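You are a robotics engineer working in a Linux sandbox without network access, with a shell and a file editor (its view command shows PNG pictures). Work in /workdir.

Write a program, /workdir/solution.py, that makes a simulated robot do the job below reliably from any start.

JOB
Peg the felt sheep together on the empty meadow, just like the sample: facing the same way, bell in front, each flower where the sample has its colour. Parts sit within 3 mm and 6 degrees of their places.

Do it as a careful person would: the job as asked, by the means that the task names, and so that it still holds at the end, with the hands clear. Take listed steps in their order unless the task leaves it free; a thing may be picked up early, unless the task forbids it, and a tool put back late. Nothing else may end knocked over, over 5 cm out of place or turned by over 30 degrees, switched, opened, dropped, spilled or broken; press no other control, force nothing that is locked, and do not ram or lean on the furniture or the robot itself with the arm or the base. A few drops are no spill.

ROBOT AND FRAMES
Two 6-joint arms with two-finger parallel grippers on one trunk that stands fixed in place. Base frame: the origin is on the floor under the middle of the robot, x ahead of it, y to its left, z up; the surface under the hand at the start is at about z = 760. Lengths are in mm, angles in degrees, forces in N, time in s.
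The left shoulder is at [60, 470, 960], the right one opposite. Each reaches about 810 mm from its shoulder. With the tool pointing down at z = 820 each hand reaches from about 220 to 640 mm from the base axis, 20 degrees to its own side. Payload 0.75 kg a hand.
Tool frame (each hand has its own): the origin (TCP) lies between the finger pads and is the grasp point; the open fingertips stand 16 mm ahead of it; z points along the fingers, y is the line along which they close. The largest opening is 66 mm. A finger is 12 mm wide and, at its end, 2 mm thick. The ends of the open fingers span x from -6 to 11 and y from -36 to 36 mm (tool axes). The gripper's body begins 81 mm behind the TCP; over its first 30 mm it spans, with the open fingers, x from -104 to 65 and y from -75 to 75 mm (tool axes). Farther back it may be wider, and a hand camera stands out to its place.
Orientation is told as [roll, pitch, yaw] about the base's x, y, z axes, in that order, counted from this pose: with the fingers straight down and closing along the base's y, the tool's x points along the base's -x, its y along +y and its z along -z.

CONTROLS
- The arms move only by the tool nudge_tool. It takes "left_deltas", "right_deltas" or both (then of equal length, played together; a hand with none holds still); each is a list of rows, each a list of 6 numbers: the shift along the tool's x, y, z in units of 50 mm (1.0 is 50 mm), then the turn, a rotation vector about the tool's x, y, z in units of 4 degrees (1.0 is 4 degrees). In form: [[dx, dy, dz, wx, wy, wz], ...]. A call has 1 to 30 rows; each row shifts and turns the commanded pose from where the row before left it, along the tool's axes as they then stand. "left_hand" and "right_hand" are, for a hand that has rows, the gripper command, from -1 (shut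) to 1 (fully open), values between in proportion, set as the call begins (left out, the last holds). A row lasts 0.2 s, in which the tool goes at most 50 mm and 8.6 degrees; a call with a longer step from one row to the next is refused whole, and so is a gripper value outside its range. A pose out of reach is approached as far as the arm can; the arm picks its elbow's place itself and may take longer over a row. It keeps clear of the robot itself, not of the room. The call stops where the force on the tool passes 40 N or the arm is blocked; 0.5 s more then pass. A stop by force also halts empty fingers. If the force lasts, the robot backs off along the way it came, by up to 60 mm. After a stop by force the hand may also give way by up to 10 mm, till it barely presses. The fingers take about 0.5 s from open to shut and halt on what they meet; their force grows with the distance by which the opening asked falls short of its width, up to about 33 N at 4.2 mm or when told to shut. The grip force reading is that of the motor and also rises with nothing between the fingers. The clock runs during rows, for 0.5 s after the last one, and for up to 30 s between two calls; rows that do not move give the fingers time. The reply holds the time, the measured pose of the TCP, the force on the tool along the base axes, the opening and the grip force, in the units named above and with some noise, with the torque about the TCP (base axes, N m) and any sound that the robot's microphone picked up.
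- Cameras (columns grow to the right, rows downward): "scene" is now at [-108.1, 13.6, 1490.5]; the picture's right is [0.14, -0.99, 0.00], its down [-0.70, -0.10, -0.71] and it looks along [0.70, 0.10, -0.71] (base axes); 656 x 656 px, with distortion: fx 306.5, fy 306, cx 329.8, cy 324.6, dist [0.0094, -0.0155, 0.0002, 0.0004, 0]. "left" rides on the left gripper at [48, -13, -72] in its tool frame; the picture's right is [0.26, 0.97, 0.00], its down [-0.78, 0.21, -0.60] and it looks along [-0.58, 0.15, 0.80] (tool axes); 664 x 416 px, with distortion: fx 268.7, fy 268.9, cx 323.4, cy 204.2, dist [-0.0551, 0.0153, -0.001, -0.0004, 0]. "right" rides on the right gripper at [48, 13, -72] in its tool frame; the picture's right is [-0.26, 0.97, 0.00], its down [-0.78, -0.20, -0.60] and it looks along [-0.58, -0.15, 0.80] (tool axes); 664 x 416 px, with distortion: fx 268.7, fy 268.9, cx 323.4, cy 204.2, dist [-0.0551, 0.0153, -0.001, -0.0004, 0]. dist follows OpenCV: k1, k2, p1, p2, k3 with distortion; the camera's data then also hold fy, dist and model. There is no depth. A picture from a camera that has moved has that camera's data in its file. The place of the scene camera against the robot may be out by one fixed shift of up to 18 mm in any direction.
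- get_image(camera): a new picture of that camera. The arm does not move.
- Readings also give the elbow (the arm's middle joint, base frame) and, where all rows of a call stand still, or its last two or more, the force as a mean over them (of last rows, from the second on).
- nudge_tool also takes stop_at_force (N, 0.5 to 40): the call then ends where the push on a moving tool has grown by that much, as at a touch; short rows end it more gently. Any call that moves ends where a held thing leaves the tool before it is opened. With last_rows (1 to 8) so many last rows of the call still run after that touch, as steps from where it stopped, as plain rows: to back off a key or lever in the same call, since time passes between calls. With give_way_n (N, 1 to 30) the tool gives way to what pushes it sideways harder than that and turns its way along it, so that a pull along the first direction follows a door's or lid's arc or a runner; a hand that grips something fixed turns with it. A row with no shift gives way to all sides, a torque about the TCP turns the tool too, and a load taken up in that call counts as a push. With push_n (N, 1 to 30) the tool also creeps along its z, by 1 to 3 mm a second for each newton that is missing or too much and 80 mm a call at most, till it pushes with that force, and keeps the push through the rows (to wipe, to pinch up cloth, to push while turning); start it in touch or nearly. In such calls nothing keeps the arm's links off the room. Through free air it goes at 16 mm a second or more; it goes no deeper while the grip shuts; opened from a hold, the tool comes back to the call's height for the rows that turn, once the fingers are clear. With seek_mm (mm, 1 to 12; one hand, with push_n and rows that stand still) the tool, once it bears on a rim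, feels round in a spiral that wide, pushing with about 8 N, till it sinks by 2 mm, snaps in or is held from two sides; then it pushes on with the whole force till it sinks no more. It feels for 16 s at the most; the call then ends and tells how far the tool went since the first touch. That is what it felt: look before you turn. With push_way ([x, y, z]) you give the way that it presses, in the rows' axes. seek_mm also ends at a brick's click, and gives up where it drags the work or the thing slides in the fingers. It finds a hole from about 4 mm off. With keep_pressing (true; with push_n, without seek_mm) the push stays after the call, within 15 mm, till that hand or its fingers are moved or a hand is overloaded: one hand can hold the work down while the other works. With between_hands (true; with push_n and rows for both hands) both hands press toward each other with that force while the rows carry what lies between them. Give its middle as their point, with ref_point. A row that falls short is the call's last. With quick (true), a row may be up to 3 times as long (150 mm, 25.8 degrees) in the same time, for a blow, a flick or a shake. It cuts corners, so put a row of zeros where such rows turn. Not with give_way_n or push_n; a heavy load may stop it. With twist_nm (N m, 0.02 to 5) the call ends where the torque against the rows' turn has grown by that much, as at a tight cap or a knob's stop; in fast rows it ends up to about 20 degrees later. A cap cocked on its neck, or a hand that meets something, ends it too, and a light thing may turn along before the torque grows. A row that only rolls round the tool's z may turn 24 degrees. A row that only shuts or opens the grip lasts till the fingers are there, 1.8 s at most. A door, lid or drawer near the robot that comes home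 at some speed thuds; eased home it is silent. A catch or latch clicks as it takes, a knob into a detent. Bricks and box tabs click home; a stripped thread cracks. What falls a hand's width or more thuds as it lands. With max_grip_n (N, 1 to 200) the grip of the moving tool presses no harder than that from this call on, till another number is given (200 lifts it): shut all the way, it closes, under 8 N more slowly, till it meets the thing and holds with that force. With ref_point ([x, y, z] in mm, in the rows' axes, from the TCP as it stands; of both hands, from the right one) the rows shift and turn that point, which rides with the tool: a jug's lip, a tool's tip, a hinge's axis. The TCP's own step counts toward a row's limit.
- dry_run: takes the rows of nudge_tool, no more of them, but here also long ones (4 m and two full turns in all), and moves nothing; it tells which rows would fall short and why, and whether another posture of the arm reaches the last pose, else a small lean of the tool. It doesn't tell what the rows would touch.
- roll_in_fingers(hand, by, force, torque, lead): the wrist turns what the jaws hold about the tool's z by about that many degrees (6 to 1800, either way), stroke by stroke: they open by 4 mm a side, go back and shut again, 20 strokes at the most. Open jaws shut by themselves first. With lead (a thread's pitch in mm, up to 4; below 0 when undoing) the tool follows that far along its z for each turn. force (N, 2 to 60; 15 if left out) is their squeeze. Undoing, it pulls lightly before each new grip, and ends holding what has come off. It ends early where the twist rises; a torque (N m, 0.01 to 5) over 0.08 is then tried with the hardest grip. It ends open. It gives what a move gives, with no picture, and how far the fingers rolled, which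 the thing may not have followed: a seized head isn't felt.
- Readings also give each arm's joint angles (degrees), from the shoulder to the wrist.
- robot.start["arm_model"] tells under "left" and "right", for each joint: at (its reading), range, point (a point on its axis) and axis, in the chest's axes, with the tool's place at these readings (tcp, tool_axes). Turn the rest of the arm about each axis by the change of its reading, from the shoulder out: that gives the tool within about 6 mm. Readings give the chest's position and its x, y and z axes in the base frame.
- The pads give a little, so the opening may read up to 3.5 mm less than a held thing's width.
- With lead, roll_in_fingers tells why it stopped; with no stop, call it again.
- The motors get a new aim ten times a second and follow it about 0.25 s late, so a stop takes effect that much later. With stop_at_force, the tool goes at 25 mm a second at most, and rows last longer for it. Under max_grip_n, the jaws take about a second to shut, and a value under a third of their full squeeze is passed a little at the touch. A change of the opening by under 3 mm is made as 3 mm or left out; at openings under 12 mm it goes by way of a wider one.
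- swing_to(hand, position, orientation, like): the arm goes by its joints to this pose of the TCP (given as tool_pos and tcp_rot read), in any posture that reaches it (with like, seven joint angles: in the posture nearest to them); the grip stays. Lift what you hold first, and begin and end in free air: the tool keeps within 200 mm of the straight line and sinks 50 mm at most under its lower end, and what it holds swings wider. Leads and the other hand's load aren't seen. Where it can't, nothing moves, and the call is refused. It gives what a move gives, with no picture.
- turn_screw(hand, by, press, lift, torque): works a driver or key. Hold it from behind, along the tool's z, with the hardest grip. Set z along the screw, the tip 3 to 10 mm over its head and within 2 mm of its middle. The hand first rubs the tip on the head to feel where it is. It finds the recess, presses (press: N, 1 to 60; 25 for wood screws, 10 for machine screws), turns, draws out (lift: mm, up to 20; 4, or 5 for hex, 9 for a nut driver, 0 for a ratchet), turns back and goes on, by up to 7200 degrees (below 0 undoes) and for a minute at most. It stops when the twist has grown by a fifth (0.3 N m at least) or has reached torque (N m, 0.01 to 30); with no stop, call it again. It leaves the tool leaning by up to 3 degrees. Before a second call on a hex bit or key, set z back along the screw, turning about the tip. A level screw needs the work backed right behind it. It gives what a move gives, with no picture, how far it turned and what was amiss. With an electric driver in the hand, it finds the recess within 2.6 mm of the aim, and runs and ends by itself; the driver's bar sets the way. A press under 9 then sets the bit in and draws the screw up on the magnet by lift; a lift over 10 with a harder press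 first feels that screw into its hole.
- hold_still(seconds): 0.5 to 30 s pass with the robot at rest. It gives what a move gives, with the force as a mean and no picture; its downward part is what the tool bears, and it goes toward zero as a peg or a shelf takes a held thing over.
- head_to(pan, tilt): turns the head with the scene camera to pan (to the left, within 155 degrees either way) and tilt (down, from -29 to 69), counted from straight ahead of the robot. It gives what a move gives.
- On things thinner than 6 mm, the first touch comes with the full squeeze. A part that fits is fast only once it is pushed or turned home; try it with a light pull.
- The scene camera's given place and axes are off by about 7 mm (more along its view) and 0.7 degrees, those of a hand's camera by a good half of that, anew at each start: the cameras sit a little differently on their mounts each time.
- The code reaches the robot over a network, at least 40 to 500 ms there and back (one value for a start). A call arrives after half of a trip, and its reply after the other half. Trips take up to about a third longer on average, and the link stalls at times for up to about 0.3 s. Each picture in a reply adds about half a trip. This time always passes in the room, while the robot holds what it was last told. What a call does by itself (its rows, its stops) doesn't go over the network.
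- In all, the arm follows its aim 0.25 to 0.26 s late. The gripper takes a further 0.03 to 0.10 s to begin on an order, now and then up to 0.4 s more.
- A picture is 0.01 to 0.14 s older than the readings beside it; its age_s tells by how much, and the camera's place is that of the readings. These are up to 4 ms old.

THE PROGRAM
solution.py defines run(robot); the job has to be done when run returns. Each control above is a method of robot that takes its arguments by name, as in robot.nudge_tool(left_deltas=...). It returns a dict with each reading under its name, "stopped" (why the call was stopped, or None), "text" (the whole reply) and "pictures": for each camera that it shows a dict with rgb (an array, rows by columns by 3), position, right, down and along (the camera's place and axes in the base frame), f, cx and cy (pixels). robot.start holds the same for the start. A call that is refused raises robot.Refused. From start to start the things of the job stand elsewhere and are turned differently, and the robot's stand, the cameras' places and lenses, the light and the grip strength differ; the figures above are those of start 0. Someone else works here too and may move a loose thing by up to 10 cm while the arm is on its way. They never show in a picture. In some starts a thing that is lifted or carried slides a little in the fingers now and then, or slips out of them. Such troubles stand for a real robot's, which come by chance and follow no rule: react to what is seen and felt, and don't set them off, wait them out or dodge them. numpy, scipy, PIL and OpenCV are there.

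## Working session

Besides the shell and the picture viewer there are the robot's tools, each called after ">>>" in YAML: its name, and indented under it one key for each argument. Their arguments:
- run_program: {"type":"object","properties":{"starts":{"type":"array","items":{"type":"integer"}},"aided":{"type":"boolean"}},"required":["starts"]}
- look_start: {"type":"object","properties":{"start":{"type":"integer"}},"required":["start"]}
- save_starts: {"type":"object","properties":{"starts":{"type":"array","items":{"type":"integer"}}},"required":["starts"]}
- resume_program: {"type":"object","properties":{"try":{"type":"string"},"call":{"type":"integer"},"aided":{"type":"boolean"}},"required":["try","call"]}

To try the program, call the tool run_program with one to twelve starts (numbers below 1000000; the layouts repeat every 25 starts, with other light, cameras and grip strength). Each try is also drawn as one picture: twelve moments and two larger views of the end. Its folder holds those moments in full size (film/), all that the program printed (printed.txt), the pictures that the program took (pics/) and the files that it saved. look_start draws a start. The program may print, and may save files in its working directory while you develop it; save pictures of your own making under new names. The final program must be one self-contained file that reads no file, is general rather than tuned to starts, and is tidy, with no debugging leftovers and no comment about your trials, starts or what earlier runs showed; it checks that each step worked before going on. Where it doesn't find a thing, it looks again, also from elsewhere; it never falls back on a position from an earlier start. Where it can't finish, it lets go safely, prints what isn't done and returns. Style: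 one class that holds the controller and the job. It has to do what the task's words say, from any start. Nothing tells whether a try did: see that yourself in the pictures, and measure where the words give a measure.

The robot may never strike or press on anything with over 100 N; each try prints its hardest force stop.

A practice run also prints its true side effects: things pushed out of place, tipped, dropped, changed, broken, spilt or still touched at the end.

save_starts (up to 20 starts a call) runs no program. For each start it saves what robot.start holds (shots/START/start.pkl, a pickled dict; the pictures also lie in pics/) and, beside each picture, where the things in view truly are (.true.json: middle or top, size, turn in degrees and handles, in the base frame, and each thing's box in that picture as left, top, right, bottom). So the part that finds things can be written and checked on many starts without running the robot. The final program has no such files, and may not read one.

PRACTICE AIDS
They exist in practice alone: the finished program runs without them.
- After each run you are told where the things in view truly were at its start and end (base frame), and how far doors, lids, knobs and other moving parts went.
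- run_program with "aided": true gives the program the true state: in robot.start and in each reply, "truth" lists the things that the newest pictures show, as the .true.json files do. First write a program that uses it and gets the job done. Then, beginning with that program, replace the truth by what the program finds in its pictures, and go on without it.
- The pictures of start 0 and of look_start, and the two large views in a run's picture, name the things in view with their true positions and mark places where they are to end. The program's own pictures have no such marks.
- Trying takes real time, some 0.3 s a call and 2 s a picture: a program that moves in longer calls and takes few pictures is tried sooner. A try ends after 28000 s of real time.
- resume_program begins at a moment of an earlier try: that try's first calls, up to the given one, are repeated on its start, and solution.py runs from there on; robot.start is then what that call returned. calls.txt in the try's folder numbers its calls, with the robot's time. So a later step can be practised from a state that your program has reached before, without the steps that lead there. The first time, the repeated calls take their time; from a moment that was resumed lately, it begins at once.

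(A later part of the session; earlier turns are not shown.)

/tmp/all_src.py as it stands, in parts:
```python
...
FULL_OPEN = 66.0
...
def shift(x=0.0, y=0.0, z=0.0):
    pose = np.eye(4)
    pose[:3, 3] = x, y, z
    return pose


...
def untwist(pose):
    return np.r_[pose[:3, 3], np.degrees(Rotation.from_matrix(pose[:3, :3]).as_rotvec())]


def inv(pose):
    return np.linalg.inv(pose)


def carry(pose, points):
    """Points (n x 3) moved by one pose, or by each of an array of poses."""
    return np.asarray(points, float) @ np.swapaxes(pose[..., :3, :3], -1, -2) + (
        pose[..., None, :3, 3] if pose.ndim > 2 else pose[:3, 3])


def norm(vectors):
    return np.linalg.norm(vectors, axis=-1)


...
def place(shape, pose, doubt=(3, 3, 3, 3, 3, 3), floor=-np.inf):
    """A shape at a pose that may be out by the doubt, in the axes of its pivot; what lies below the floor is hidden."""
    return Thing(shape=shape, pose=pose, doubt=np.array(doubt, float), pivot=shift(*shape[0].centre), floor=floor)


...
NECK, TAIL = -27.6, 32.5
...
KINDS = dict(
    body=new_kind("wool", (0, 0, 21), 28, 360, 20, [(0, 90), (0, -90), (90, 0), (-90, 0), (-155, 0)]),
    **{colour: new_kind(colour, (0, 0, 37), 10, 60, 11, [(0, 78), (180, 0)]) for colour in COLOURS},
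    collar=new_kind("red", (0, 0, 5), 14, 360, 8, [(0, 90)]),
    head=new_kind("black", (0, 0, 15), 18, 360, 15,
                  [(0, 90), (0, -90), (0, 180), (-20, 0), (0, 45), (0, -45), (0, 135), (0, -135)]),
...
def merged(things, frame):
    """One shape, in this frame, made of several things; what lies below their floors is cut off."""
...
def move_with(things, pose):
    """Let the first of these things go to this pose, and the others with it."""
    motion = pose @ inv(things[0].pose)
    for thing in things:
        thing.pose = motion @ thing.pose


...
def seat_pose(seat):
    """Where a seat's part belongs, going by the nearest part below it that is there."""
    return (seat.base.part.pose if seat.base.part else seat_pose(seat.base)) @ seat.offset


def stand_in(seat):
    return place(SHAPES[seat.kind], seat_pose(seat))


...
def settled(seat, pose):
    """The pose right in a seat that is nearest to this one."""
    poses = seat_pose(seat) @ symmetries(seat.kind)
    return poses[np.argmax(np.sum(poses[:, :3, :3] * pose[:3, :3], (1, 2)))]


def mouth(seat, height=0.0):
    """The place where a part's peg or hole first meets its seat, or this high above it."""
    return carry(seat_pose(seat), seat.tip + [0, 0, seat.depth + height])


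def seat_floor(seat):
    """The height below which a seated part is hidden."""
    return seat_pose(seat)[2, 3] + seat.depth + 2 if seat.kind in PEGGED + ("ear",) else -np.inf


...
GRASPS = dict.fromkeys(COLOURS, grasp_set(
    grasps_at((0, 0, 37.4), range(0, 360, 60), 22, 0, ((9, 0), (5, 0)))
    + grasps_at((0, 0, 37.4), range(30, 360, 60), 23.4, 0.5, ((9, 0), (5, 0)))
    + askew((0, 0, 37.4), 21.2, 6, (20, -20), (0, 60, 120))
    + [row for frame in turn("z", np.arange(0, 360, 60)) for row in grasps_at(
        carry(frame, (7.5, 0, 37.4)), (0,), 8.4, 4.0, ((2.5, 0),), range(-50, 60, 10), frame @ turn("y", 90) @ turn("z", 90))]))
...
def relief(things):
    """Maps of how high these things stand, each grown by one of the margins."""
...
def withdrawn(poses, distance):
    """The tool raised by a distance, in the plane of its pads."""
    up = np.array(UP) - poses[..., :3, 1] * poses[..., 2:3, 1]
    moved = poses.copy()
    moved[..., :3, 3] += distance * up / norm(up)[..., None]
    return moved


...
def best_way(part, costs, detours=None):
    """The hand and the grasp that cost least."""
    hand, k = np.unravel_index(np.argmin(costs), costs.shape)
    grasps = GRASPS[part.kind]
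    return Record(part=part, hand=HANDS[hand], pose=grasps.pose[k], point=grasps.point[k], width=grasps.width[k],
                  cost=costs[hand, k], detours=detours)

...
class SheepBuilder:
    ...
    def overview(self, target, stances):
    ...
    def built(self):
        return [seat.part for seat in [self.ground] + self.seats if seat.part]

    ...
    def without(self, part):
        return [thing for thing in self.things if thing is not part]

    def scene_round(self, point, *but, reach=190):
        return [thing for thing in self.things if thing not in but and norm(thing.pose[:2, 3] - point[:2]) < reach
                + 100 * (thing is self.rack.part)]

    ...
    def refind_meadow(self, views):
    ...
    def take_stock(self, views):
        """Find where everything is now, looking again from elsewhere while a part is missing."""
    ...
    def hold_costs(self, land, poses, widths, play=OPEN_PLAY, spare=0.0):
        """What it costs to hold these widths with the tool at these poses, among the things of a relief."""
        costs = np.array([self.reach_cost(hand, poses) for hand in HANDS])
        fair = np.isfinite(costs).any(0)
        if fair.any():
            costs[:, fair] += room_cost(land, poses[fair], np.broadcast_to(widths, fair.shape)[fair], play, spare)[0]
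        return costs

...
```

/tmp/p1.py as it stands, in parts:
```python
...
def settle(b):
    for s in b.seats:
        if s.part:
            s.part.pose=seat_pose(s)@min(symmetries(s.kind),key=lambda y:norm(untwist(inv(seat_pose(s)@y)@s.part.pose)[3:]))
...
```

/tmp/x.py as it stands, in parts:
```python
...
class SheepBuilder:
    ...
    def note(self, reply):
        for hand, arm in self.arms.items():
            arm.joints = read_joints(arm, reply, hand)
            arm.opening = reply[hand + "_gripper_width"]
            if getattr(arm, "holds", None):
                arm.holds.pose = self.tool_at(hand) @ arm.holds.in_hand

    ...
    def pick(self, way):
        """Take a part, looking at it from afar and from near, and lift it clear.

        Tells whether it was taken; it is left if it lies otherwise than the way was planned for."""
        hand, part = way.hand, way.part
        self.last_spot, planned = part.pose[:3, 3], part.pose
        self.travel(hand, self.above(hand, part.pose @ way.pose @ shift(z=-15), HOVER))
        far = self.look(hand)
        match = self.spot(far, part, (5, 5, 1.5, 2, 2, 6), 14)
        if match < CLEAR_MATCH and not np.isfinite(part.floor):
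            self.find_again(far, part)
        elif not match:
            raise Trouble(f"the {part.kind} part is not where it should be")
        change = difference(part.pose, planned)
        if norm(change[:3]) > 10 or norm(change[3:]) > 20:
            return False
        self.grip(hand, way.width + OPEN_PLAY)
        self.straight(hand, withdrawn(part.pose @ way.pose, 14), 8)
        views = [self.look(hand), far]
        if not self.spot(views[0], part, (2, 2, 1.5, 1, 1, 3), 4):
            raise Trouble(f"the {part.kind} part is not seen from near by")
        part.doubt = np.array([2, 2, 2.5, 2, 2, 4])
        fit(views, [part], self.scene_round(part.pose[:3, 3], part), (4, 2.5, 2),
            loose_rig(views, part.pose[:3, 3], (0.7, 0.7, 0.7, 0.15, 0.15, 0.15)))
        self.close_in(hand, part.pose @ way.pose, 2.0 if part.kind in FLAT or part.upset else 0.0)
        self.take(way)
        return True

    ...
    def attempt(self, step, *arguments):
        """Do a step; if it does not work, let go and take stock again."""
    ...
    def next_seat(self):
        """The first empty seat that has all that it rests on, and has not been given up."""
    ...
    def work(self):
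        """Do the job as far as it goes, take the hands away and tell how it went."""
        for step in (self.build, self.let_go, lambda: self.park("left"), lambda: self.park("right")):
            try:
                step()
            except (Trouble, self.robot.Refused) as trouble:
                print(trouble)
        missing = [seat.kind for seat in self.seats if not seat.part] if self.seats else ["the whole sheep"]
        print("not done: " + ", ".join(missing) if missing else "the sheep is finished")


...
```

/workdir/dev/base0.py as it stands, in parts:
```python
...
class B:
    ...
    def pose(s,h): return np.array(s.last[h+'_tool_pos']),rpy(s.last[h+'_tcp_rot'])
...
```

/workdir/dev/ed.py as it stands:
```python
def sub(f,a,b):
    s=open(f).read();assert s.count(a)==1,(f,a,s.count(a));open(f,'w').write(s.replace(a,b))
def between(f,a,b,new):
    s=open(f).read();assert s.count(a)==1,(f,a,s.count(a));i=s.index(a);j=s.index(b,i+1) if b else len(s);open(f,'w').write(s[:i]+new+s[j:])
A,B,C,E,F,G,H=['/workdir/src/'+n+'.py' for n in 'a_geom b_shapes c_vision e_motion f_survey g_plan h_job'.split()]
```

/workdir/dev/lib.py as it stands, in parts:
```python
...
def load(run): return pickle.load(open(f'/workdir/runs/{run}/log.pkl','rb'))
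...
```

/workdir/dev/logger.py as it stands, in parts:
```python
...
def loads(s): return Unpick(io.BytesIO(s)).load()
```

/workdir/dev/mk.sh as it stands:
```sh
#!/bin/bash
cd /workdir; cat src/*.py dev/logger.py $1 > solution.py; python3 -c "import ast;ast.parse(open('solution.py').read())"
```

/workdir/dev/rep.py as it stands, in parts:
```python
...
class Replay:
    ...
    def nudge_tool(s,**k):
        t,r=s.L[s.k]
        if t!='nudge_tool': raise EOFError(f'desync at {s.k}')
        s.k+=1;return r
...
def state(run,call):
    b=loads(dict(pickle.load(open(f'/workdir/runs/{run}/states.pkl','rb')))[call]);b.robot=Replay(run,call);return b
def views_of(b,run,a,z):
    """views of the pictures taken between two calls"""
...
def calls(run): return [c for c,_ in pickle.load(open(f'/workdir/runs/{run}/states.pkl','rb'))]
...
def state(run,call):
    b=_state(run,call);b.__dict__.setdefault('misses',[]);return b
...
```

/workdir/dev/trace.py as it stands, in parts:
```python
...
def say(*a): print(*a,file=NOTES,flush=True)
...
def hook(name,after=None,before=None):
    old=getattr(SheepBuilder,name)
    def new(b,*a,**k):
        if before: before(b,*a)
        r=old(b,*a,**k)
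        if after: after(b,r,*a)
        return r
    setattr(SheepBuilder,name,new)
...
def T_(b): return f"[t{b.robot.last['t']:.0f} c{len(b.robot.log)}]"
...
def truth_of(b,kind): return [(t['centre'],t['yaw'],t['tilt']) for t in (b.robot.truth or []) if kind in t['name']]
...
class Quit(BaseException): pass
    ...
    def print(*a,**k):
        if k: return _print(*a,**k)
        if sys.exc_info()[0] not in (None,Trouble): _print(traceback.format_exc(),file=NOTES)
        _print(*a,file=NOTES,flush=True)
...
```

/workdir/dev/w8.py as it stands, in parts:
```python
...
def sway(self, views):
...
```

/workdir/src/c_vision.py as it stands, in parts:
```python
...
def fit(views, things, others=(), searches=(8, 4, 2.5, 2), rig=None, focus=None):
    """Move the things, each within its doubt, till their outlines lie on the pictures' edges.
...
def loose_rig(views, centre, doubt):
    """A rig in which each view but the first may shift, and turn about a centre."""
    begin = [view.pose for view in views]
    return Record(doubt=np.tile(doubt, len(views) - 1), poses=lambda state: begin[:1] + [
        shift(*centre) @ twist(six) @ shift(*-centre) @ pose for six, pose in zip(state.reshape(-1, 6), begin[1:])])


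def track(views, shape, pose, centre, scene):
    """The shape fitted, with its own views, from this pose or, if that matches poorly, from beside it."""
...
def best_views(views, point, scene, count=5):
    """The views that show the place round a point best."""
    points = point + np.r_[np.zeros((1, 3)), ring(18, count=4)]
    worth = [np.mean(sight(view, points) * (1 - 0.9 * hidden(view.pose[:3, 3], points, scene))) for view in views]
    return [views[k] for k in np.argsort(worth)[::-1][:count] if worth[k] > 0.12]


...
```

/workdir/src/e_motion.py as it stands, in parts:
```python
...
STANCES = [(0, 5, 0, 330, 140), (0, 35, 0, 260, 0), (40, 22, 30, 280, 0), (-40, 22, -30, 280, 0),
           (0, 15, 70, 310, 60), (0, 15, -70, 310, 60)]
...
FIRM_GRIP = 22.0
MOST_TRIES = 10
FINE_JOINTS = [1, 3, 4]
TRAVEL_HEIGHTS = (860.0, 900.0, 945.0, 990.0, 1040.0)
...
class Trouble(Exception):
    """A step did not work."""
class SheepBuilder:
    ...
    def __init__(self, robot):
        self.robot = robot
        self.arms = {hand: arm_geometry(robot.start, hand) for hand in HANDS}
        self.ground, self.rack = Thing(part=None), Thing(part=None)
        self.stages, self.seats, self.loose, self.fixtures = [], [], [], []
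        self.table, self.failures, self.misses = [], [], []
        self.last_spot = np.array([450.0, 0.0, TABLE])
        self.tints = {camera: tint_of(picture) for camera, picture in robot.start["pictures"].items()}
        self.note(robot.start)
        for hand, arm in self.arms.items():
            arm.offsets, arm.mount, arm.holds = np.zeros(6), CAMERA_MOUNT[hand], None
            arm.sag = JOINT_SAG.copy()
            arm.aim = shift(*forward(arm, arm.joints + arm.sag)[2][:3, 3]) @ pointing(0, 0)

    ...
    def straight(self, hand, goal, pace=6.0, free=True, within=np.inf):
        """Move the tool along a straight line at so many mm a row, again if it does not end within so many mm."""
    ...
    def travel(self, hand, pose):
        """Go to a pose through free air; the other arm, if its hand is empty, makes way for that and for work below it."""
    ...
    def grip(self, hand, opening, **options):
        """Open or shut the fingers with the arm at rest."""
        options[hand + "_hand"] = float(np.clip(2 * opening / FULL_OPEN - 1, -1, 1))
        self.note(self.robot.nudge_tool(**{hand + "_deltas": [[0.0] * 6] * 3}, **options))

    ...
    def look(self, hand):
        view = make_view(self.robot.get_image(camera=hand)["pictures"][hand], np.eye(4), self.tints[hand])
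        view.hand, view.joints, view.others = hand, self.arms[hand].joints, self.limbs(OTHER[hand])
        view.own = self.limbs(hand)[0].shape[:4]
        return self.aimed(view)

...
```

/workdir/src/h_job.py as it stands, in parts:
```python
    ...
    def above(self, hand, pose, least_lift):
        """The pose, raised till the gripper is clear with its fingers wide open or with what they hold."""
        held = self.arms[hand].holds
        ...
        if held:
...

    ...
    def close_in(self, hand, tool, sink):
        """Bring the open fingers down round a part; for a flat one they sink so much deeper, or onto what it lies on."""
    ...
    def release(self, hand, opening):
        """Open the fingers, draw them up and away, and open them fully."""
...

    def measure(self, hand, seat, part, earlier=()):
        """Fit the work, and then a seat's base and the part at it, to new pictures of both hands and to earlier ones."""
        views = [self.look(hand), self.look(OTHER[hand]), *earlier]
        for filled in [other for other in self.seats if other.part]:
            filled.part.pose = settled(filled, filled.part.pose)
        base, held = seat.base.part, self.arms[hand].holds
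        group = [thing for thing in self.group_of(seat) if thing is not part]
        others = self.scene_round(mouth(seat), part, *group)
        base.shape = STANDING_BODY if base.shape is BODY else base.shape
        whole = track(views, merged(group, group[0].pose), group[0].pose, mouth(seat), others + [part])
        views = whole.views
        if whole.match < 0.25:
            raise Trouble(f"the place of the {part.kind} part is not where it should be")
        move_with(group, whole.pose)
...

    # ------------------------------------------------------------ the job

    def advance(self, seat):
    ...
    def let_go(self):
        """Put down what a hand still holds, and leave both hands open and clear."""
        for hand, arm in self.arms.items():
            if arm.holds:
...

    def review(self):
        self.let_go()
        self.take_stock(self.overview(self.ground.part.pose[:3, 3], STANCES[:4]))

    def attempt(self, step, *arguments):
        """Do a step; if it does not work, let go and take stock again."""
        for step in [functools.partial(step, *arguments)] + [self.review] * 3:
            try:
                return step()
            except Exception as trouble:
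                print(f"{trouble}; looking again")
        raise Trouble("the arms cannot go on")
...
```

```bash
cd /workdir && python3 - <<'EOF'
exec(open('dev/ed.py').read())
sub(H,'''    def review(self):
        self.let_go()
        self.take_stock(self.overview(self.ground.part.pose[:3, 3], STANCES[:4]))
''','''    def review(self):
        """Let go, look at everything anew, and set the body straight if it has swayed on its legs."""
        self.let_go()
        views = self.overview(self.ground.part.pose[:3, 3], STANCES[:4])
        self.take_stock(views)
        seat = next(seat for seat in self.seats if seat.kind == "body")
        if seat.part and self.straightenings < MOST_STRAIGHTENINGS and self.sway(views, seat) > MOST_SWAY:
            self.straightenings += 1
            self.straighten(seat)
            self.review()
''')
sub(H,'''    # ------------------------------------------------------------ the job
''','''    def sway(self, views, seat):
        """Fit the body and what it bears apart from the meadow; tells how far its nose or its tail is out of place."""
        self.settle()
        first, middle = self.built.index(seat.part), mouth(seat)
        groups, views = (self.built[:first], self.built[first:]), best_views(views, middle, [], 6)
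        things = [place(merged(group, group[0].pose), group[0].pose, doubt) for group, doubt in zip(groups, SWAY_DOUBTS)]
        for searches in ((10, 6, 4), (4, 2.5, 2)):
            fit(views, things, [], searches, loose_rig(views, middle, (1.5, 1.5, 1.5, 0.2, 0.2, 0.2)))
        for group, thing in zip(groups, things):
            move_with(group, thing.pose)
        ends = [(NECK - 10, 0, 0), (TAIL, 0, 0)]
        return norm((carry(seat.part.pose, ends) - carry(seat_pose(seat), ends))[:, :2]).max()

    def straighten(self, seat):
        """Take hold of the body where it stands, and lead it to its place."""
        part, grasps = seat.part, GRASPS[seat.kind]
        land = relief(self.without(part))
        way = best_way(part, self.hold_costs(land, part.pose @ grasps.pose, grasps.width, spare=6) + grasps.cost)
        if not np.isfinite(way.cost):
            raise Trouble("the body has swayed and is out of reach")
        hand, meadow = way.hand, self.ground.part
        self.travel(hand, self.above(hand, part.pose @ way.pose @ shift(z=-15), 25))
        self.straight(hand, withdrawn(part.pose @ way.pose, 25), 8)
        others = self.scene_round(mouth(seat), *self.built)
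        whole = track([self.look(hand)], merged(self.built, meadow.pose), meadow.pose, mouth(seat), others)
        move_with(self.built, whole.pose)
        self.close_in(hand, part.pose @ way.pose, 0.0)
        self.grip(hand, 0, max_grip_n=KINDS[part.kind].squeeze)
        self.straight(hand, shift(z=1) @ seat_pose(seat) @ way.pose, 3, free=False)
        self.settle()
        self.release(hand, FULL_OPEN)

    # ------------------------------------------------------------ the job
''')
sub(H,'''        for filled in [other for other in self.seats if other.part]:
            filled.part.pose = settled(filled, filled.part.pose)
''','''        self.settle()
''')
sub(H,'''    def measure(self, hand, seat, part, earlier=()):''','''    def settle(self):
        """Take all seated parts to be right in their places."""
        for seat in self.seats:
            if seat.part:
                seat.part.pose = settled(seat, seat.part.pose)

    def measure(self, hand, seat, part, earlier=()):''')
sub(E,"MOST_TRIES = 10\n","MOST_TRIES, MOST_STRAIGHTENINGS = 10, 3\nMOST_SWAY = 4.0\nSWAY_DOUBTS = ((3, 3, 1.5, 0.3, 0.3, 2), (3, 3, 0.5, 0.3, 0.3, 8))\n")
sub(E,"        self.table, self.failures, self.misses = [], [], []\n","        self.table, self.failures, self.misses, self.straightenings = [], [], [], 0\n")
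EOF
sed -n 230,300p src/c_vision.py
cat > dev/w9.py <<'EOF'
exec(open('/workdir/dev/rep.py').read())
import re,glob
for run in sorted(f.split('/')[-2] for f in glob.glob('/workdir/runs/02[67]_*/notes.txt')):
    T=open(f'runs/{run}/notes.txt').read()
    cs=calls(run)
    for a in [int(c) for c in re.findall(r'c(\d+)\] LETGO',T)][:-1][-3:]:
        b=state(run,max(c for c in cs if c<=a))
        seat=next(s for s in b.seats if s.kind=='body')
        if not seat.part: continue
        s=b.seats[-1]
        if not s.part and s.tries and 'finished' in T and a==int(re.findall(r'c(\d+)\] LETGO',T)[-2]): s.part=stand_in(s);s.part.floor=seat_floor(s)
        V=views_of(b,run,a,a+90)[:8]
        if len(V)<6: continue
        b.refind_meadow(V)
        w=b.sway(V,seat);print(run,a,len(b.built),round(w,1),untwist(inv(seat_pose(seat))@seat.part.pose).round(1),flush=True)
EOF
timeout 560 python3 dev/w9.py
```

```text
def fit(views, things, others=(), searches=(8, 4, 2.5, 2), rig=None, focus=None):
    """Move the things, each within its doubt, till their outlines lie on the pictures' edges.

    A rig moves the views too: it has a doubt for each of its numbers, and gives the views' poses from them.
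    With a focus, outlines count the less, the farther from that point they are.
    Each thing is left with its count of outline points and its match: the share of them that was found."""
    doubts = np.concatenate([thing.doubt for thing in things] + ([rig.doubt] if rig else []))
    begin = [thing.pose for thing in things]
    pivots = [thing.pose @ thing.pivot for thing in things]
    state, own = np.zeros(len(doubts)), 6 * len(things)
    if rig:
        nudged = [rig.poses(0.01 * step) for step in np.eye(len(rig.doubt))]
        levers = [np.array([untwist(inv(pose) @ moved[v]) for moved in nudged]).T / 0.01
                  for v, pose in enumerate(rig.poses(state[own:]))]
    for search in searches:
        rows, notes = [np.zeros((0, len(state)))], [np.zeros((0, 4))]
        for v, view in enumerate(views):
            scene = list(things) + list(others) + list(view.fingers)
            for t, thing in enumerate(things):
                line = outline(view, thing, scene)
                if len(line.points):
                    block = np.zeros((len(line.points), len(state)))
                    block[:, 6 * t:6 * t + 6] = motion_rows(view, line, pivots[t] @ twist(state[6 * t:6 * t + 6]))
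                    if rig:
                        block[:, own:] = -motion_rows(view, line, view.pose) @ levers[v]
                    nearness = ramp(norm(line.points - view.pose[:3, 3]), 160, 70)
                    trust = np.array([piece.trust for piece in thing.shape])[line.owner] ** (1 + nearness)
                    if focus is not None:
                        trust /= 1 + (norm(line.points - focus) / FOCUS_WIDTH) ** 2
                    rows.append(block)
                    notes.append(np.stack([*find_edges(view, line, search), trust, np.full(len(block), t)], 1))
        rows = np.concatenate(rows)
        offsets, clear, trust, owners = np.concatenate(notes).T
        step = np.zeros(len(state))
        for slack in np.geomspace(search, max(search / 4, 0.7), 5):
            weight = clear * trust / (1 + ((offsets - rows @ step) / slack) ** 2 * np.minimum(trust, 1)) ** 2
            normal = rows.T @ (rows * weight[:, None]) + np.diag(doubts ** -2.0)
            step = np.linalg.solve(normal, rows.T @ (weight * offsets) - state / doubts ** 2)
        state += step
        for t, thing in enumerate(things):
            thing.pose = pivots[t] @ twist(state[6 * t:6 * t + 6]) @ inv(pivots[t]) @ begin[t]
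        if rig:
            rig.state = state[own:]
            for view, pose in zip(views, rig.poses(rig.state)):
                view.pose = pose
    found = np.minimum(2 * clear, 1) * (np.abs(offsets - rows @ step) * np.sqrt(np.minimum(trust, 1)) < 1.3)
    for t, thing in enumerate(things):
        thing.count = int(np.sum(owners == t))
        thing.match = float(found[owners == t].sum() / max(thing.count, 1))


def loose_rig(views, centre, doubt):
    """A rig in which each view but the first may shift, and turn about a centre."""
    begin = [view.pose for view in views]
    return Record(doubt=np.tile(doubt, len(views) - 1), poses=lambda state: begin[:1] + [
        shift(*centre) @ twist(six) @ shift(*-centre) @ pose for six, pose in zip(state.reshape(-1, 6), begin[1:])])


def track(views, shape, pose, centre, scene):
    """The shape fitted, with its own views, from this pose or, if that matches poorly, from beside it."""
    tries = []
    for step in np.r_[np.zeros((1, 3)), ring(9, count=6)]:
        thing = place(shape, shift(*step) @ pose, (4, 4, 3, 1, 1, 2))
        thing.pivot, thing.views = shift(*carry(inv(pose), centre)), [Record(**vars(view)) for view in views]
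        fit(thing.views, [thing], scene, (14, 8, 4), loose_rig(thing.views, centre, (3, 3, 3, 0.4, 0.4, 0.4)))
        tries.append(thing)
        if tries[0].match > 0.7:
            break
    return max(tries, key=lambda thing: thing.match + 0.1 * (thing is tries[0]))


026_start2 419 10 4.5 [-2.9  1.7 -1.  -0.4  0.1  3. ]
027_start27 746 16 1.8 [-0.6  0.6 -0.   0.8  0.9 -1.7]
027_start30 552 13 0.9 [-0.5 -0.5  0.1  0.4  0.7 -0.3]
027_start30 618 13 1.7 [-0.6 -0.8  0.1  0.5  0.2 -1.4]
027_start30 767 16 1.2 [-0.9  0.6 -0.7  0.7  1.  -0.4]
027_start31 529 12 1.8 [-0.7 -0.7  0.6  0.7  0.7 -1.6]
027_start31 803 16 2.3 [-0.2 -0.9 -0.3  0.7  0.5 -2.3]
027_start34 603 13 9.0 [ 0.3 -1.1  0.9  0.1  0.2 12. ]
027_start34 676 14 8.7 [-0.6 -2.   1.  -0.6  0.3 10.1]
027_start37 397 10 1.2 [ 0.8 -0.8  0.6  0.3 -0.7 -0.2]
027_start37 617 13 1.1 [-0.4 -0.6  0.6  0.7  0.1 -0.7]
027_start40 471 11 0.4 [ 0.3 -0.2 -0.5  0.5 -0.1  0.1]
027_start40 706 16 0.7 [-0.   0.  -0.4  0.8  0.4 -1.1]
027_start43 586 13 1.1 [-0.7 -0.3  0.   0.5  0.3 -1. ]
027_start43 624 13 1.1 [-0.7 -0.3  0.1  0.5  0.3 -1. ]
027_start43 684 14 1.9 [-1.2  0.5 -0.4  1.5  0.8 -1.6]
027_start44 634 13 2.2 [-1.5 -1.3  1.5  0.1  0.3 -0.5]
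027_start44 896 16 0.7 [-0.6  0.3 -0.3  0.8  0.6  0.2]
027_start46 654 14 1.2 [-0.7 -1.   0.1  0.3  0.3  0.1]
027_start48 529 10 1.8 [ 0.5 -0.5 -0.2 -0.  -0.5 -2.2]
027_start48 796 14 1.9 [ 0.4 -1.4  0.  -0.3  0.2  0.7]
```

```bash
cd /workdir && python3 - <<'EOF'
exec(open('dev/ed.py').read())
sub(H,'''        return norm((carry(seat.part.pose, ends) - carry(seat_pose(seat), ends))[:, :2]).max()
''','''        return norm((carry(seat.part.pose, ends) - carry(seat_pose(seat), ends))[:, :2]).max() * (things[1].match > 0.4)
''')
EOF
cat >> dev/trace.py <<'EOF'
hook('sway',lambda b,r,v,seat:say(f'  sway {r:.1f}',untwist(inv(seat_pose(seat))@seat.part.pose).round(1),'true',truth_of(b,'body'),truth_of(b,'meadow')))
hook('straighten',lambda b,r,seat:say(T_(b),' STRAIGHTENED'),lambda b,seat:say(T_(b),' STRAIGHTEN'))
EOF
cat > dev/x_go.py <<'EOF'
def _run(R):
    b=loads(dict(pickle.load(open('/workdir/runs/027_start34/states.pkl','rb')))[676]);b.robot=R;R.last={'t':0};b.note(R.nudge_tool(left_deltas=[[0.]*6]))
    b.tints=dict(left=1.,right=1.,scene=1.);b.straightenings=0;b.seats[13].tries=0
    b.review()
    while seat := b.next_seat():
        seat.tries += 1
        b.attempt(b.advance, seat)
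        if not b.next_seat():
            b.attempt(b.review)
    b.let_go()
EOF
cat dev/trace.py dev/x_go.py > /tmp/x.py; bash dev/mk.sh /tmp/x.py
```

```text
(no output)
```

>>> resume_program:
  try: "027_start34"
  call: 676
  aided: true

```text
start 34: the program ran to its end; ended at 1682 s after 26 calls; force stops 0; side effects: none; picture: runs/029_start34/film.png
truly, at the start (base frame, mm): green meadow base middle [588.0, -15.0, 770.0], turned -140.0 degrees; black sheep leg middle [496.0, 139.0, 792.0], turned -135.0 degrees; black sheep leg middle [524.0, 111.0, 792.0], turned -135.0 degrees; black sheep leg middle [469.0, 112.0, 792.0], turned -135.0 degrees; black sheep leg middle [497.0, 84.0, 792.0], turned -135.0 degrees; yellow felt flower middle [383.0, 26.0, 785.0], turned -135.0 degrees; pink felt flower middle [412.0, 56.0, 785.0], turned -135.0 degrees; blue felt flower middle [411.0, -2.0, 785.0], turned -135.0 degrees; orange felt flower middle [441.0, 28.0, 785.0], turned -135.0 degrees; woolly sheep body middle [529.0, -169.0, 796.0], turned -134.0 degrees; red bell collar middle [428.0, -134.0, 764.0], turned -136.0 degrees; black sheep head middle [345.0, -30.0, 777.0], turned 32.0 degrees; black sheep ear middle [657.0, 247.0, 764.0], turned -95.0 degrees; black sheep ear middle [743.0, 193.0, 764.0], turned -12.0 degrees; cream wool tuft middle [686.0, 134.0, 774.0], turned -22.0 degrees; cream wool tuft middle [388.0, -61.0, 774.0], turned -147.0 degrees
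truly, at the end (base frame, mm): green meadow base middle [585.0, -13.0, 770.0], turned -137.0 degrees; black sheep leg middle [593.0, -7.0, 794.0], turned -62.0 degrees; black sheep leg middle [567.0, -34.0, 794.0], turned -93.0 degrees; black sheep leg middle [609.0, -22.0, 794.0], turned -153.0 degrees; yellow felt flower middle [616.0, 33.0, 787.0], turned -142.0 degrees; pink felt flower middle [578.0, 29.0, 787.0], turned -134.0 degrees; blue felt flower middle [548.0, 6.0, 787.0], turned 163.0 degrees; orange felt flower middle [532.0, -26.0, 787.0], turned -135.0 degrees; woolly sheep body middle [587.0, -27.0, 846.0], turned -127.0 degrees; red bell collar middle [607.0, -2.0, 862.0], turned -124.0 degrees; black sheep head middle [611.0, 3.0, 883.0], turned -127.0 degrees; black sheep ear middle [621.0, -20.0, 895.0], turned -125.0 degrees; black sheep ear middle [743.0, 193.0, 764.0], turned -12.0 degrees; cream wool tuft middle [567.0, -53.0, 857.0], turned -81.0 degrees; sample sign middle [665.0, -93.0, 778.0], turned -131.0 degrees; walnut peg block middle [465.0, 82.0, 767.0], turned -134.0 degrees
truly, parts that move: notions drawer slides from 0 (shut) to 300 (open) mm: 0 at the start, 0 to 0 on the way, 0 at the end
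```

```bash
cd /workdir; cut -c1-200 runs/029_start34/notes.txt | grep -v "^   edge\|PRESS"; python3 dev/fin.py 029
```

```text
[t1600 c1] LETGO {'left': (65.5, False), 'right': (66.0, False)}
[t1667 c23] STOCK #############.. [] missing []
  sway 8.4 [-0.4 -1.9  0.9 -0.6  0.3 10. ] true [([587.0, -27.0, 846.0], -127.0, 0)] [([585.0, -13.0, 770.0], -137.0, 0)]
[t1667 c23]  STRAIGHTEN
Traceback (most recent call last):
  File "solution.py", line 2287, in run
    try: _run(R)
         ~~~~^^^
  File "solution.py", line 2296, in _run
    b.review()
    ~~~~~~~~^^
  File "solution.py", line 2119, in review
    self.straighten(seat)
    ~~~~~~~~~~~~~~~^^^^^^
  File "solution.py", line 2206, in new
    r=old(b,*a,**k)
  File "solution.py", line 2050, in straighten
    whole = track([self.look(hand)], merged(self.built, meadow.pose), meadow.pose, mouth(seat), others)
  File "solution.py", line 917, in track
    fit(thing.views, [thing], scene, (14, 8, 4), loose_rig(thing.views, centre, (3, 3, 3, 0.4, 0.4, 0.4)))
    ~~~^^^^^^^^^^^^^^^^^^^^^^^^^^^^^^^^^^^^^^^^^^^^^^^^^^^^^^^^^^^^^^^^^^^^^^^^^^^^^^^^^^^^^^^^^^^^^^^^^^^
  File "solution.py", line 2263, in fit
    _fit0(views,things,others,searches,rig,focus)
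    ~~~~~^^^^^^^^^^^^^^^^^^^^^^^^^^^^^^^^^^^^^^^^
  File "solution.py", line 877, in fit
    block[:, own:] = -motion_rows(view, line, view.pose) @ levers[v]
                     ~~~~~~~~~~~~~~~~~~~~~~~~~~~~~~~~~~~~^~~~~~~~~~~
ValueError: matmul: Input operand 1 has a mismatch in its core dimension 0, with gufunc signature (n?,k),(k,m?)->(n?,m?) (size 0 is different from 6)

END 1681.5 57.26555871963501
029 34 e(-22,30,95|12,8) h(-30,6,83|10,0) t(40,17,57|0) c(-24,7,62|13,0) b(8,12,46|10,0) legs 7336 fl 0000
```

```bash
cd /workdir && python3 - <<'EOF'
exec(open('dev/ed.py').read())
sub(H,'''        self.straight(hand, withdrawn(part.pose @ way.pose, 25), 8)
        others = self.scene_round(mouth(seat), *self.built)
        whole = track([self.look(hand)], merged(self.built, meadow.pose), meadow.pose, mouth(seat), others)
''','''        far = self.look(hand)
        self.straight(hand, withdrawn(part.pose @ way.pose, 25), 8)
        others = self.scene_round(mouth(seat), *self.built)
        whole = track([self.look(hand), far], merged(self.built, meadow.pose), meadow.pose, mouth(seat), others)
''')
sub(H,'''        if seat.part and self.straightenings < MOST_STRAIGHTENINGS and self.sway(views, seat) > MOST_SWAY:
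            self.straightenings += 1
            self.straighten(seat)
            self.review()
''','''        self.swayed = seat.part and self.sway(views, seat) > MOST_SWAY
        if self.swayed and self.straightenings < MOST_STRAIGHTENINGS:
            self.straightenings += 1
            with contextlib.suppress(Trouble):
                self.straighten(seat)
            self.review()
''')
sub(H,'''        print("not done: " + ''','''        missing += ["setting the body straight"] * bool(self.swayed)
        print("not done: " + ''')
sub(E,"        self.table, self.failures, self.misses, self.straightenings = [], [], [], 0\n","        self.table, self.failures, self.misses = [], [], []\n        self.swayed, self.straightenings = False, 0\n")
EOF
cat dev/trace.py dev/x_go.py > /tmp/x.py; bash dev/mk.sh /tmp/x.py
```

```text
(no output)
```

>>> resume_program:
  try: "027_start34"
  call: 676
  aided: true

```text
start 34: the program ran to its end; ended at 2255 s after 189 calls; force stops 0; side effects: sheep ear1 is still touched; picture: runs/030_start34/film.png
truly, at the start (base frame, mm): green meadow base middle [588.0, -15.0, 770.0], turned -140.0 degrees; black sheep leg middle [496.0, 139.0, 792.0], turned -135.0 degrees; black sheep leg middle [524.0, 111.0, 792.0], turned -135.0 degrees; black sheep leg middle [469.0, 112.0, 792.0], turned -135.0 degrees; black sheep leg middle [497.0, 84.0, 792.0], turned -135.0 degrees; yellow felt flower middle [383.0, 26.0, 785.0], turned -135.0 degrees; pink felt flower middle [412.0, 56.0, 785.0], turned -135.0 degrees; blue felt flower middle [411.0, -2.0, 785.0], turned -135.0 degrees; orange felt flower middle [441.0, 28.0, 785.0], turned -135.0 degrees; woolly sheep body middle [529.0, -169.0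, 796.0], turned -134.0 degrees; red bell collar middle [428.0, -134.0, 764.0], turned -136.0 degrees; black sheep head middle [345.0, -30.0, 777.0], turned 32.0 degrees; black sheep ear middle [657.0, 247.0, 764.0], turned -95.0 degrees; black sheep ear middle [743.0, 193.0, 764.0], turned -12.0 degrees; cream wool tuft middle [686.0, 134.0, 774.0], turned -22.0 degrees; cream wool tuft middle [388.0, -61.0, 774.0], turned -147.0 degrees
truly, at the end (base frame, mm): green meadow base middle [585.0, -13.0, 770.0], turned -137.0 degrees; yellow felt flower middle [616.0, 33.0, 787.0], turned -142.0 degrees; pink felt flower middle [578.0, 29.0, 787.0], turned -134.0 degrees; blue felt flower middle [548.0, 6.0, 787.0], turned 163.0 degrees; orange felt flower middle [532.0, -26.0, 787.0], turned -135.0 degrees; woolly sheep body middle [588.0, -28.0, 846.0], turned -138.0 degrees; red bell collar middle [612.0, -7.0, 861.0], turned -135.0 degrees; black sheep head middle [617.0, -3.0, 883.0], turned -138.0 degrees; black sheep ear middle [623.0, -28.0, 895.0], turned -136.0 degrees; black sheep ear middle [499.0, 149.0, 791.0], turned -30.0 degrees; cream wool tuft middle [686.0, 134.0, 774.0], turned -22.0 degrees; cream wool tuft middle [564.0, -50.0, 856.0], turned -92.0 degrees; walnut peg block middle [465.0, 82.0, 767.0], turned -134.0 degrees; sample sign middle [665.0, -93.0, 778.0], turned -131.0 degrees; notions drawer middle [657.0, 92.0, 664.0], slid to 0.0 (shut 0.0, open 300.0); finished sample sheep middle [726.0, -238.0, 837.0], turned -116.0 degrees
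truly, parts that move: notions drawer slides from 0 (shut) to 300 (open) mm: 0 at the start, 0 to 0 on the way, 0 at the end
```

```bash
cd /workdir; cut -c1-200 runs/030_start34/notes.txt | grep -v "^   edge\|PRESS"; python3 dev/fin.py 030
```

```text
[t1600 c1] LETGO {'left': (65.5, False), 'right': (66.0, False)}
[t1667 c23]  INSPECT ear 0.51 False [737. 177. 763.]
  again ear r 0.53 upset False tilt 30 [ 3.6  0.2 -0.6  1.4  0.1  1.3] true [([621.0, -20.0, 895.0], -125.0, 8), ([743.0, 193.0, 764.0], -12.0, 31)]
[t1694 c28] STOCK #############.. [('tuft', np.float64(0.48))] missing []
  sway 9.0 [-0.8 -2.2  1.2 -0.5  0.4 10.5] true [([587.0, -27.0, 846.0], -127.0, 0)] [([585.0, -13.0, 770.0], -137.0, 0)]
[t1694 c28]  STRAIGHTEN
[t1714 c36]   grip 55.0 19.0 F [-2.0, -2.2, 0.9] q [ 36.  54.  55.  22.  36. -33.]
[t1725 c41]  STRAIGHTENED
[t1725 c41] LETGO {'left': (65.5, False), 'right': (66.0, False)}
[t1792 c63] STOCK #############.. [] missing []
  sway 1.9 [ 0.3 -1.2  0.7 -0.8 -0.1 -1.2] true [([588.0, -28.0, 846.0], -138.0, 0)] [([585.0, -13.0, 770.0], -137.0, 0)]
[t1792 c63] SEAT ear 13 try 1
  detours 480 best 7.3 in 24s
[t1792 c63]  pick ear left lean 47/49 w 31.3 cost 17.4 rest [738. 177. 763.]
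  spot r 0.58 m 0.73 n 122 [ 2.4 -0.5  0.3  0.9 -0.5  0.1]
  spot r 0.51 m 0.78 n 103 [ 0.8 -0.3 -0.2 -0.1  0.4  0.8]
[t1853 c77]   grip 31.2 7.2 F [2.4, 0.1, 0.4] q [ 25.  70.  40. -21.  23.  21.]
[t1854 c78]   grip 30.7 21.5 F [1.0, -1.1, -0.1] q [ 25.  70.  40. -21.  23.  21.]
  hold [-1.3 -0.4  0.9 -0.7  8.6  3.5] 30.7
  onward 11.9 (array([357., -45., 763., -28.,  12.,  -3.]), False)
   STOPPED 84 stopped in row 12 (left hand): the held thing left the tool; the commanded pose is now the measured one
TROUBLE the ear part slipped out of the fingers @ _run_code <module> _run advance put_down lay travel follow drive
the ear part slipped out of the fingers; looking again
[t1874 c84] LETGO {'left': (0.0, False), 'right': (66.0, False)}
[t1938 c108]  INSPECT ear 0.5 False [572. 252. 762.]
  again ear r 0.48 upset True tilt 50 [ 1.9 -0.1  4.2 22.3 -1.3  4.8] true [([623.0, -28.0, 895.0], -136.0, 8), ([587.0, 247.0, 764.0], -110.0, 50)]
[t1965 c113] STOCK #############.. [('tuft', np.float64(0.5)), ('ear', np.float64(0.48))] missing []
  sway 1.5 [-0.3 -0.9  0.7 -0.6  0.1 -1. ] true [([588.0, -28.0, 846.0], -138.0, 0)] [([585.0, -13.0, 770.0], -137.0, 0)]
[t1965 c113] SEAT ear 13 try 2
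  detours 1056 best 7.2 in 38s
[t1965 c113]  pick ear left lean 45/30 w 16.3 cost 14.1 rest [574. 252. 766.]
  spot r 0.56 m 0.84 n 90 [-1.3 -0.5  0.4  2.1 -2.3  3.3]
  spot r 0.51 m 0.81 n 79 [-0.6 -0.6  1.3 -0.2  0.4 -0.8]
[t2015 c124]   grip 8.9 12.7 F [-0.1, 0.7, 5.3] q [ 37.  60.  55. -45.  70.  14.]
TROUBLE the fingers missed the ear part @ _run_module_as_main _run_code <module> _run advance pick take
the fingers missed the ear part; looking again
[t2023 c128] LETGO {'left': (65.8, False), 'right': (66.0, False)}
[t2081 c148] STOCK #############.. [] missing []
  sway 1.4 [-0.4 -0.6  0.5 -0.6  0.2 -1.2] true [([588.0, -28.0, 846.0], -138.0, 0)] [([585.0, -13.0, 770.0], -137.0, 0)]
[t2081 c148] SEAT ear 13 try 3
  detours 480 best 8.3 in 21s
[t2081 c148]  pick ear left lean 35/19 w 16.3 cost 12.3 rest [573. 257. 763.]
  spot r 0.68 m 0.92 n 107 [ 1.3 -2.1  2.1  0.3 -0.9  3.9]
  spot r 0.73 m 0.98 n 129 [-0.3  0.  -0.5 -0.1  0.4  0.1]
[t2132 c157]   grip 15.4 7.5 F [-1.6, 0.9, -0.5] q [ 16.  54.  59.  19.  64. 157.]
[t2134 c158]   grip 14.9 20.8 F [-0.6, 0.8, 0.3] q [ 16.  54.  59.  19.  64. 157.]
  hold [-0.9 -0.   0.3 -1.3 -1.5  0.3] 14.9
  onward 10.0 (array([468., 112., 765.,   0.,   0., -30.]), True)
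Traceback (most recent call last):
  File "solution.py", line 2130, in attempt
    return step()
  File "solution.py", line 2211, in new
    r=old(b,*a,**k)
  File "solution.py", line 2072, in advance
    self.put_down(way.hand, then)
    ~~~~~~~~~~~~~^^^^^^^^^^^^^^^^
  File "solution.py", line 1875, in put_down
    return self.insert(hand, way.rest.seat, way.symmetry)
           ~~~~~~~~~~~^^^^^^^^^^^^^^^^^^^^^^^^^^^^^^^^^^^
  File "solution.py", line 2211, in new
    r=old(b,*a,**k)
  File "solution.py", line 2004, in insert
    self.measure(hand, seat, part)
    ~~~~~~~~~~~~^^^^^^^^^^^^^^^^^^
  File "solution.py", line 2211, in new
    r=old(b,*a,**k)
  File "solution.py", line 1937, in measure
    self.check_hold(hand, views, self.tip_offset(hand, seat)[2] > 3)
    ~~~~~~~~~~~~~~~^^^^^^^^^^^^^^^^^^^^^^^^^^^^^^^^^^^^^^^^^^^^^^^^^
  File "solution.py", line 2211, in new
    r=old(b,*a,**k)
  File "solution.py", line 1846, in check_hold
    for pose in turned_poses + slid_poses * carried:
                               ~~~~~~~~~~~^~~~~~~~~
TypeError: can't multiply sequence by non-int of type 'numpy.bool'

can't multiply sequence by non-int of type 'numpy.bool'; looking again
[t2163 c168] LETGO {'left': (14.9, True), 'right': (66.0, False)}
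  hold [ 0.1 -0.1 -0.  -0.2 -0.8  0.6] 14.9
  detours 480 best 7.2 in 20s
Traceback (most recent call last):
  File "solution.py", line 2130, in attempt
    return step()
  File "solution.py", line 2115, in review
    self.let_go()
    ~~~~~~~~~~~^^
  File "solution.py", line 2211, in new
    r=old(b,*a,**k)
  File "solution.py", line 2109, in let_go
    self.put_away(hand)
    ~~~~~~~~~~~~~^^^^^^
  File "solution.py", line 2097, in put_away
    self.put_down(hand, self.best_rest(hand, self.detours(part, self.onward_costs(seat, self.things)), 2 * REST_SPARE))
    ~~~~~~~~~~~~~^^^^^^^^^^^^^^^^^^^^^^^^^^^^^^^^^^^^^^^^^^^^^^^^^^^^^^^^^^^^^^^^^^^^^^^^^^^^^^^^^^^^^^^^^^^^^^^^^^^^^^
  File "solution.py", line 1875, in put_down
    return self.insert(hand, way.rest.seat, way.symmetry)
           ~~~~~~~~~~~^^^^^^^^^^^^^^^^^^^^^^^^^^^^^^^^^^^
  File "solution.py", line 2211, in new
    r=old(b,*a,**k)
  File "solution.py", line 2004, in insert
    self.measure(hand, seat, part)
    ~~~~~~~~~~~~^^^^^^^^^^^^^^^^^^
  File "solution.py", line 2211, in new
    r=old(b,*a,**k)
  File "solution.py", line 1937, in measure
    self.check_hold(hand, views, self.tip_offset(hand, seat)[2] > 3)
    ~~~~~~~~~~~~~~~^^^^^^^^^^^^^^^^^^^^^^^^^^^^^^^^^^^^^^^^^^^^^^^^^
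  File "solution.py", line 2211, in new
    r=old(b,*a,**k)
  File "solution.py", line 1846, in check_hold
    for pose in turned_poses + slid_poses * carried:
                               ~~~~~~~~~~~^~~~~~~~~
TypeError: can't multiply sequence by non-int of type 'numpy.bool'

can't multiply sequence by non-int of type 'numpy.bool'; looking again
[t2195 c175] LETGO {'left': (14.6, True), 'right': (66.0, False)}
  hold [ 0.1 -0.  -0.2 -0.4 -0.3  0.8] 14.6
  detours 480 best 7.3 in 19s
Traceback (most recent call last):
  File "solution.py", line 2130, in attempt
    return step()
  File "solution.py", line 2115, in review
    self.let_go()
    ~~~~~~~~~~~^^
  File "solution.py", line 2211, in new
    r=old(b,*a,**k)
  File "solution.py", line 2109, in let_go
    self.put_away(hand)
    ~~~~~~~~~~~~~^^^^^^
  File "solution.py", line 2097, in put_away
    self.put_down(hand, self.best_rest(hand, self.detours(part, self.onward_costs(seat, self.things)), 2 * REST_SPARE))
    ~~~~~~~~~~~~~^^^^^^^^^^^^^^^^^^^^^^^^^^^^^^^^^^^^^^^^^^^^^^^^^^^^^^^^^^^^^^^^^^^^^^^^^^^^^^^^^^^^^^^^^^^^^^^^^^^^^^
  File "solution.py", line 1875, in put_down
    return self.insert(hand, way.rest.seat, way.symmetry)
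           ~~~~~~~~~~~^^^^^^^^^^^^^^^^^^^^^^^^^^^^^^^^^^^
  File "solution.py", line 2211, in new
    r=old(b,*a,**k)
  File "solution.py", line 2004, in insert
    self.measure(hand, seat, part)
    ~~~~~~~~~~~~^^^^^^^^^^^^^^^^^^
  File "solution.py", line 2211, in new
    r=old(b,*a,**k)
  File "solution.py", line 1937, in measure
    self.check_hold(hand, views, self.tip_offset(hand, seat)[2] > 3)
    ~~~~~~~~~~~~~~~^^^^^^^^^^^^^^^^^^^^^^^^^^^^^^^^^^^^^^^^^^^^^^^^^
  File "solution.py", line 2211, in new
    r=old(b,*a,**k)
  File "solution.py", line 1846, in check_hold
    for pose in turned_poses + slid_poses * carried:
                               ~~~~~~~~~~~^~~~~~~~~
TypeError: can't multiply sequence by non-int of type 'numpy.bool'

can't multiply sequence by non-int of type 'numpy.bool'; looking again
[t2225 c182] LETGO {'left': (14.6, True), 'right': (66.0, False)}
  hold [-0.1  0.   0.1 -0.4  0.2  0.4] 14.6
  detours 480 best 7.2 in 20s
Traceback (most recent call last):
  File "solution.py", line 2130, in attempt
    return step()
  File "solution.py", line 2115, in review
    self.let_go()
    ~~~~~~~~~~~^^
  File "solution.py", line 2211, in new
    r=old(b,*a,**k)
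  File "solution.py", line 2109, in let_go
    self.put_away(hand)
    ~~~~~~~~~~~~~^^^^^^
  File "solution.py", line 2097, in put_away
    self.put_down(hand, self.best_rest(hand, self.detours(part, self.onward_costs(seat, self.things)), 2 * REST_SPARE))
    ~~~~~~~~~~~~~^^^^^^^^^^^^^^^^^^^^^^^^^^^^^^^^^^^^^^^^^^^^^^^^^^^^^^^^^^^^^^^^^^^^^^^^^^^^^^^^^^^^^^^^^^^^^^^^^^^^^^
  File "solution.py", line 1875, in put_down
    return self.insert(hand, way.rest.seat, way.symmetry)
           ~~~~~~~~~~~^^^^^^^^^^^^^^^^^^^^^^^^^^^^^^^^^^^
  File "solution.py", line 2211, in new
    r=old(b,*a,**k)
  File "solution.py", line 2004, in insert
    self.measure(hand, seat, part)
    ~~~~~~~~~~~~^^^^^^^^^^^^^^^^^^
  File "solution.py", line 2211, in new
    r=old(b,*a,**k)
  File "solution.py", line 1937, in measure
    self.check_hold(hand, views, self.tip_offset(hand, seat)[2] > 3)
    ~~~~~~~~~~~~~~~^^^^^^^^^^^^^^^^^^^^^^^^^^^^^^^^^^^^^^^^^^^^^^^^^
  File "solution.py", line 2211, in new
    r=old(b,*a,**k)
  File "solution.py", line 1846, in check_hold
    for pose in turned_poses + slid_poses * carried:
                               ~~~~~~~~~~~^~~~~~~~~
TypeError: can't multiply sequence by non-int of type 'numpy.bool'

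can't multiply sequence by non-int of type 'numpy.bool'; looking again
TROUBLE the arms cannot go on @ _run_module_as_main _run_code <module> _run
Traceback (most recent call last):
  File "solution.py", line 2292, in run
    try: _run(R)
         ~~~~^^^
  File "solution.py", line 2304, in _run
    b.attempt(b.advance, seat)
    ~~~~~~~~~^^^^^^^^^^^^^^^^^
  File "solution.py", line 2211, in new
    r=old(b,*a,**k)
  File "solution.py", line 2133, in attempt
    raise Trouble("the arms cannot go on")
<run_path>.Trouble: the arms cannot go on

END 2254.7 597.6534869670868
030 34 e(-18,37,95|1,8) h(-30,15,83|-1,0) t(41,13,56|0) c(-24,14,61|2,0) b(8,13,46|-1,0) legs 1000 fl 0000
```

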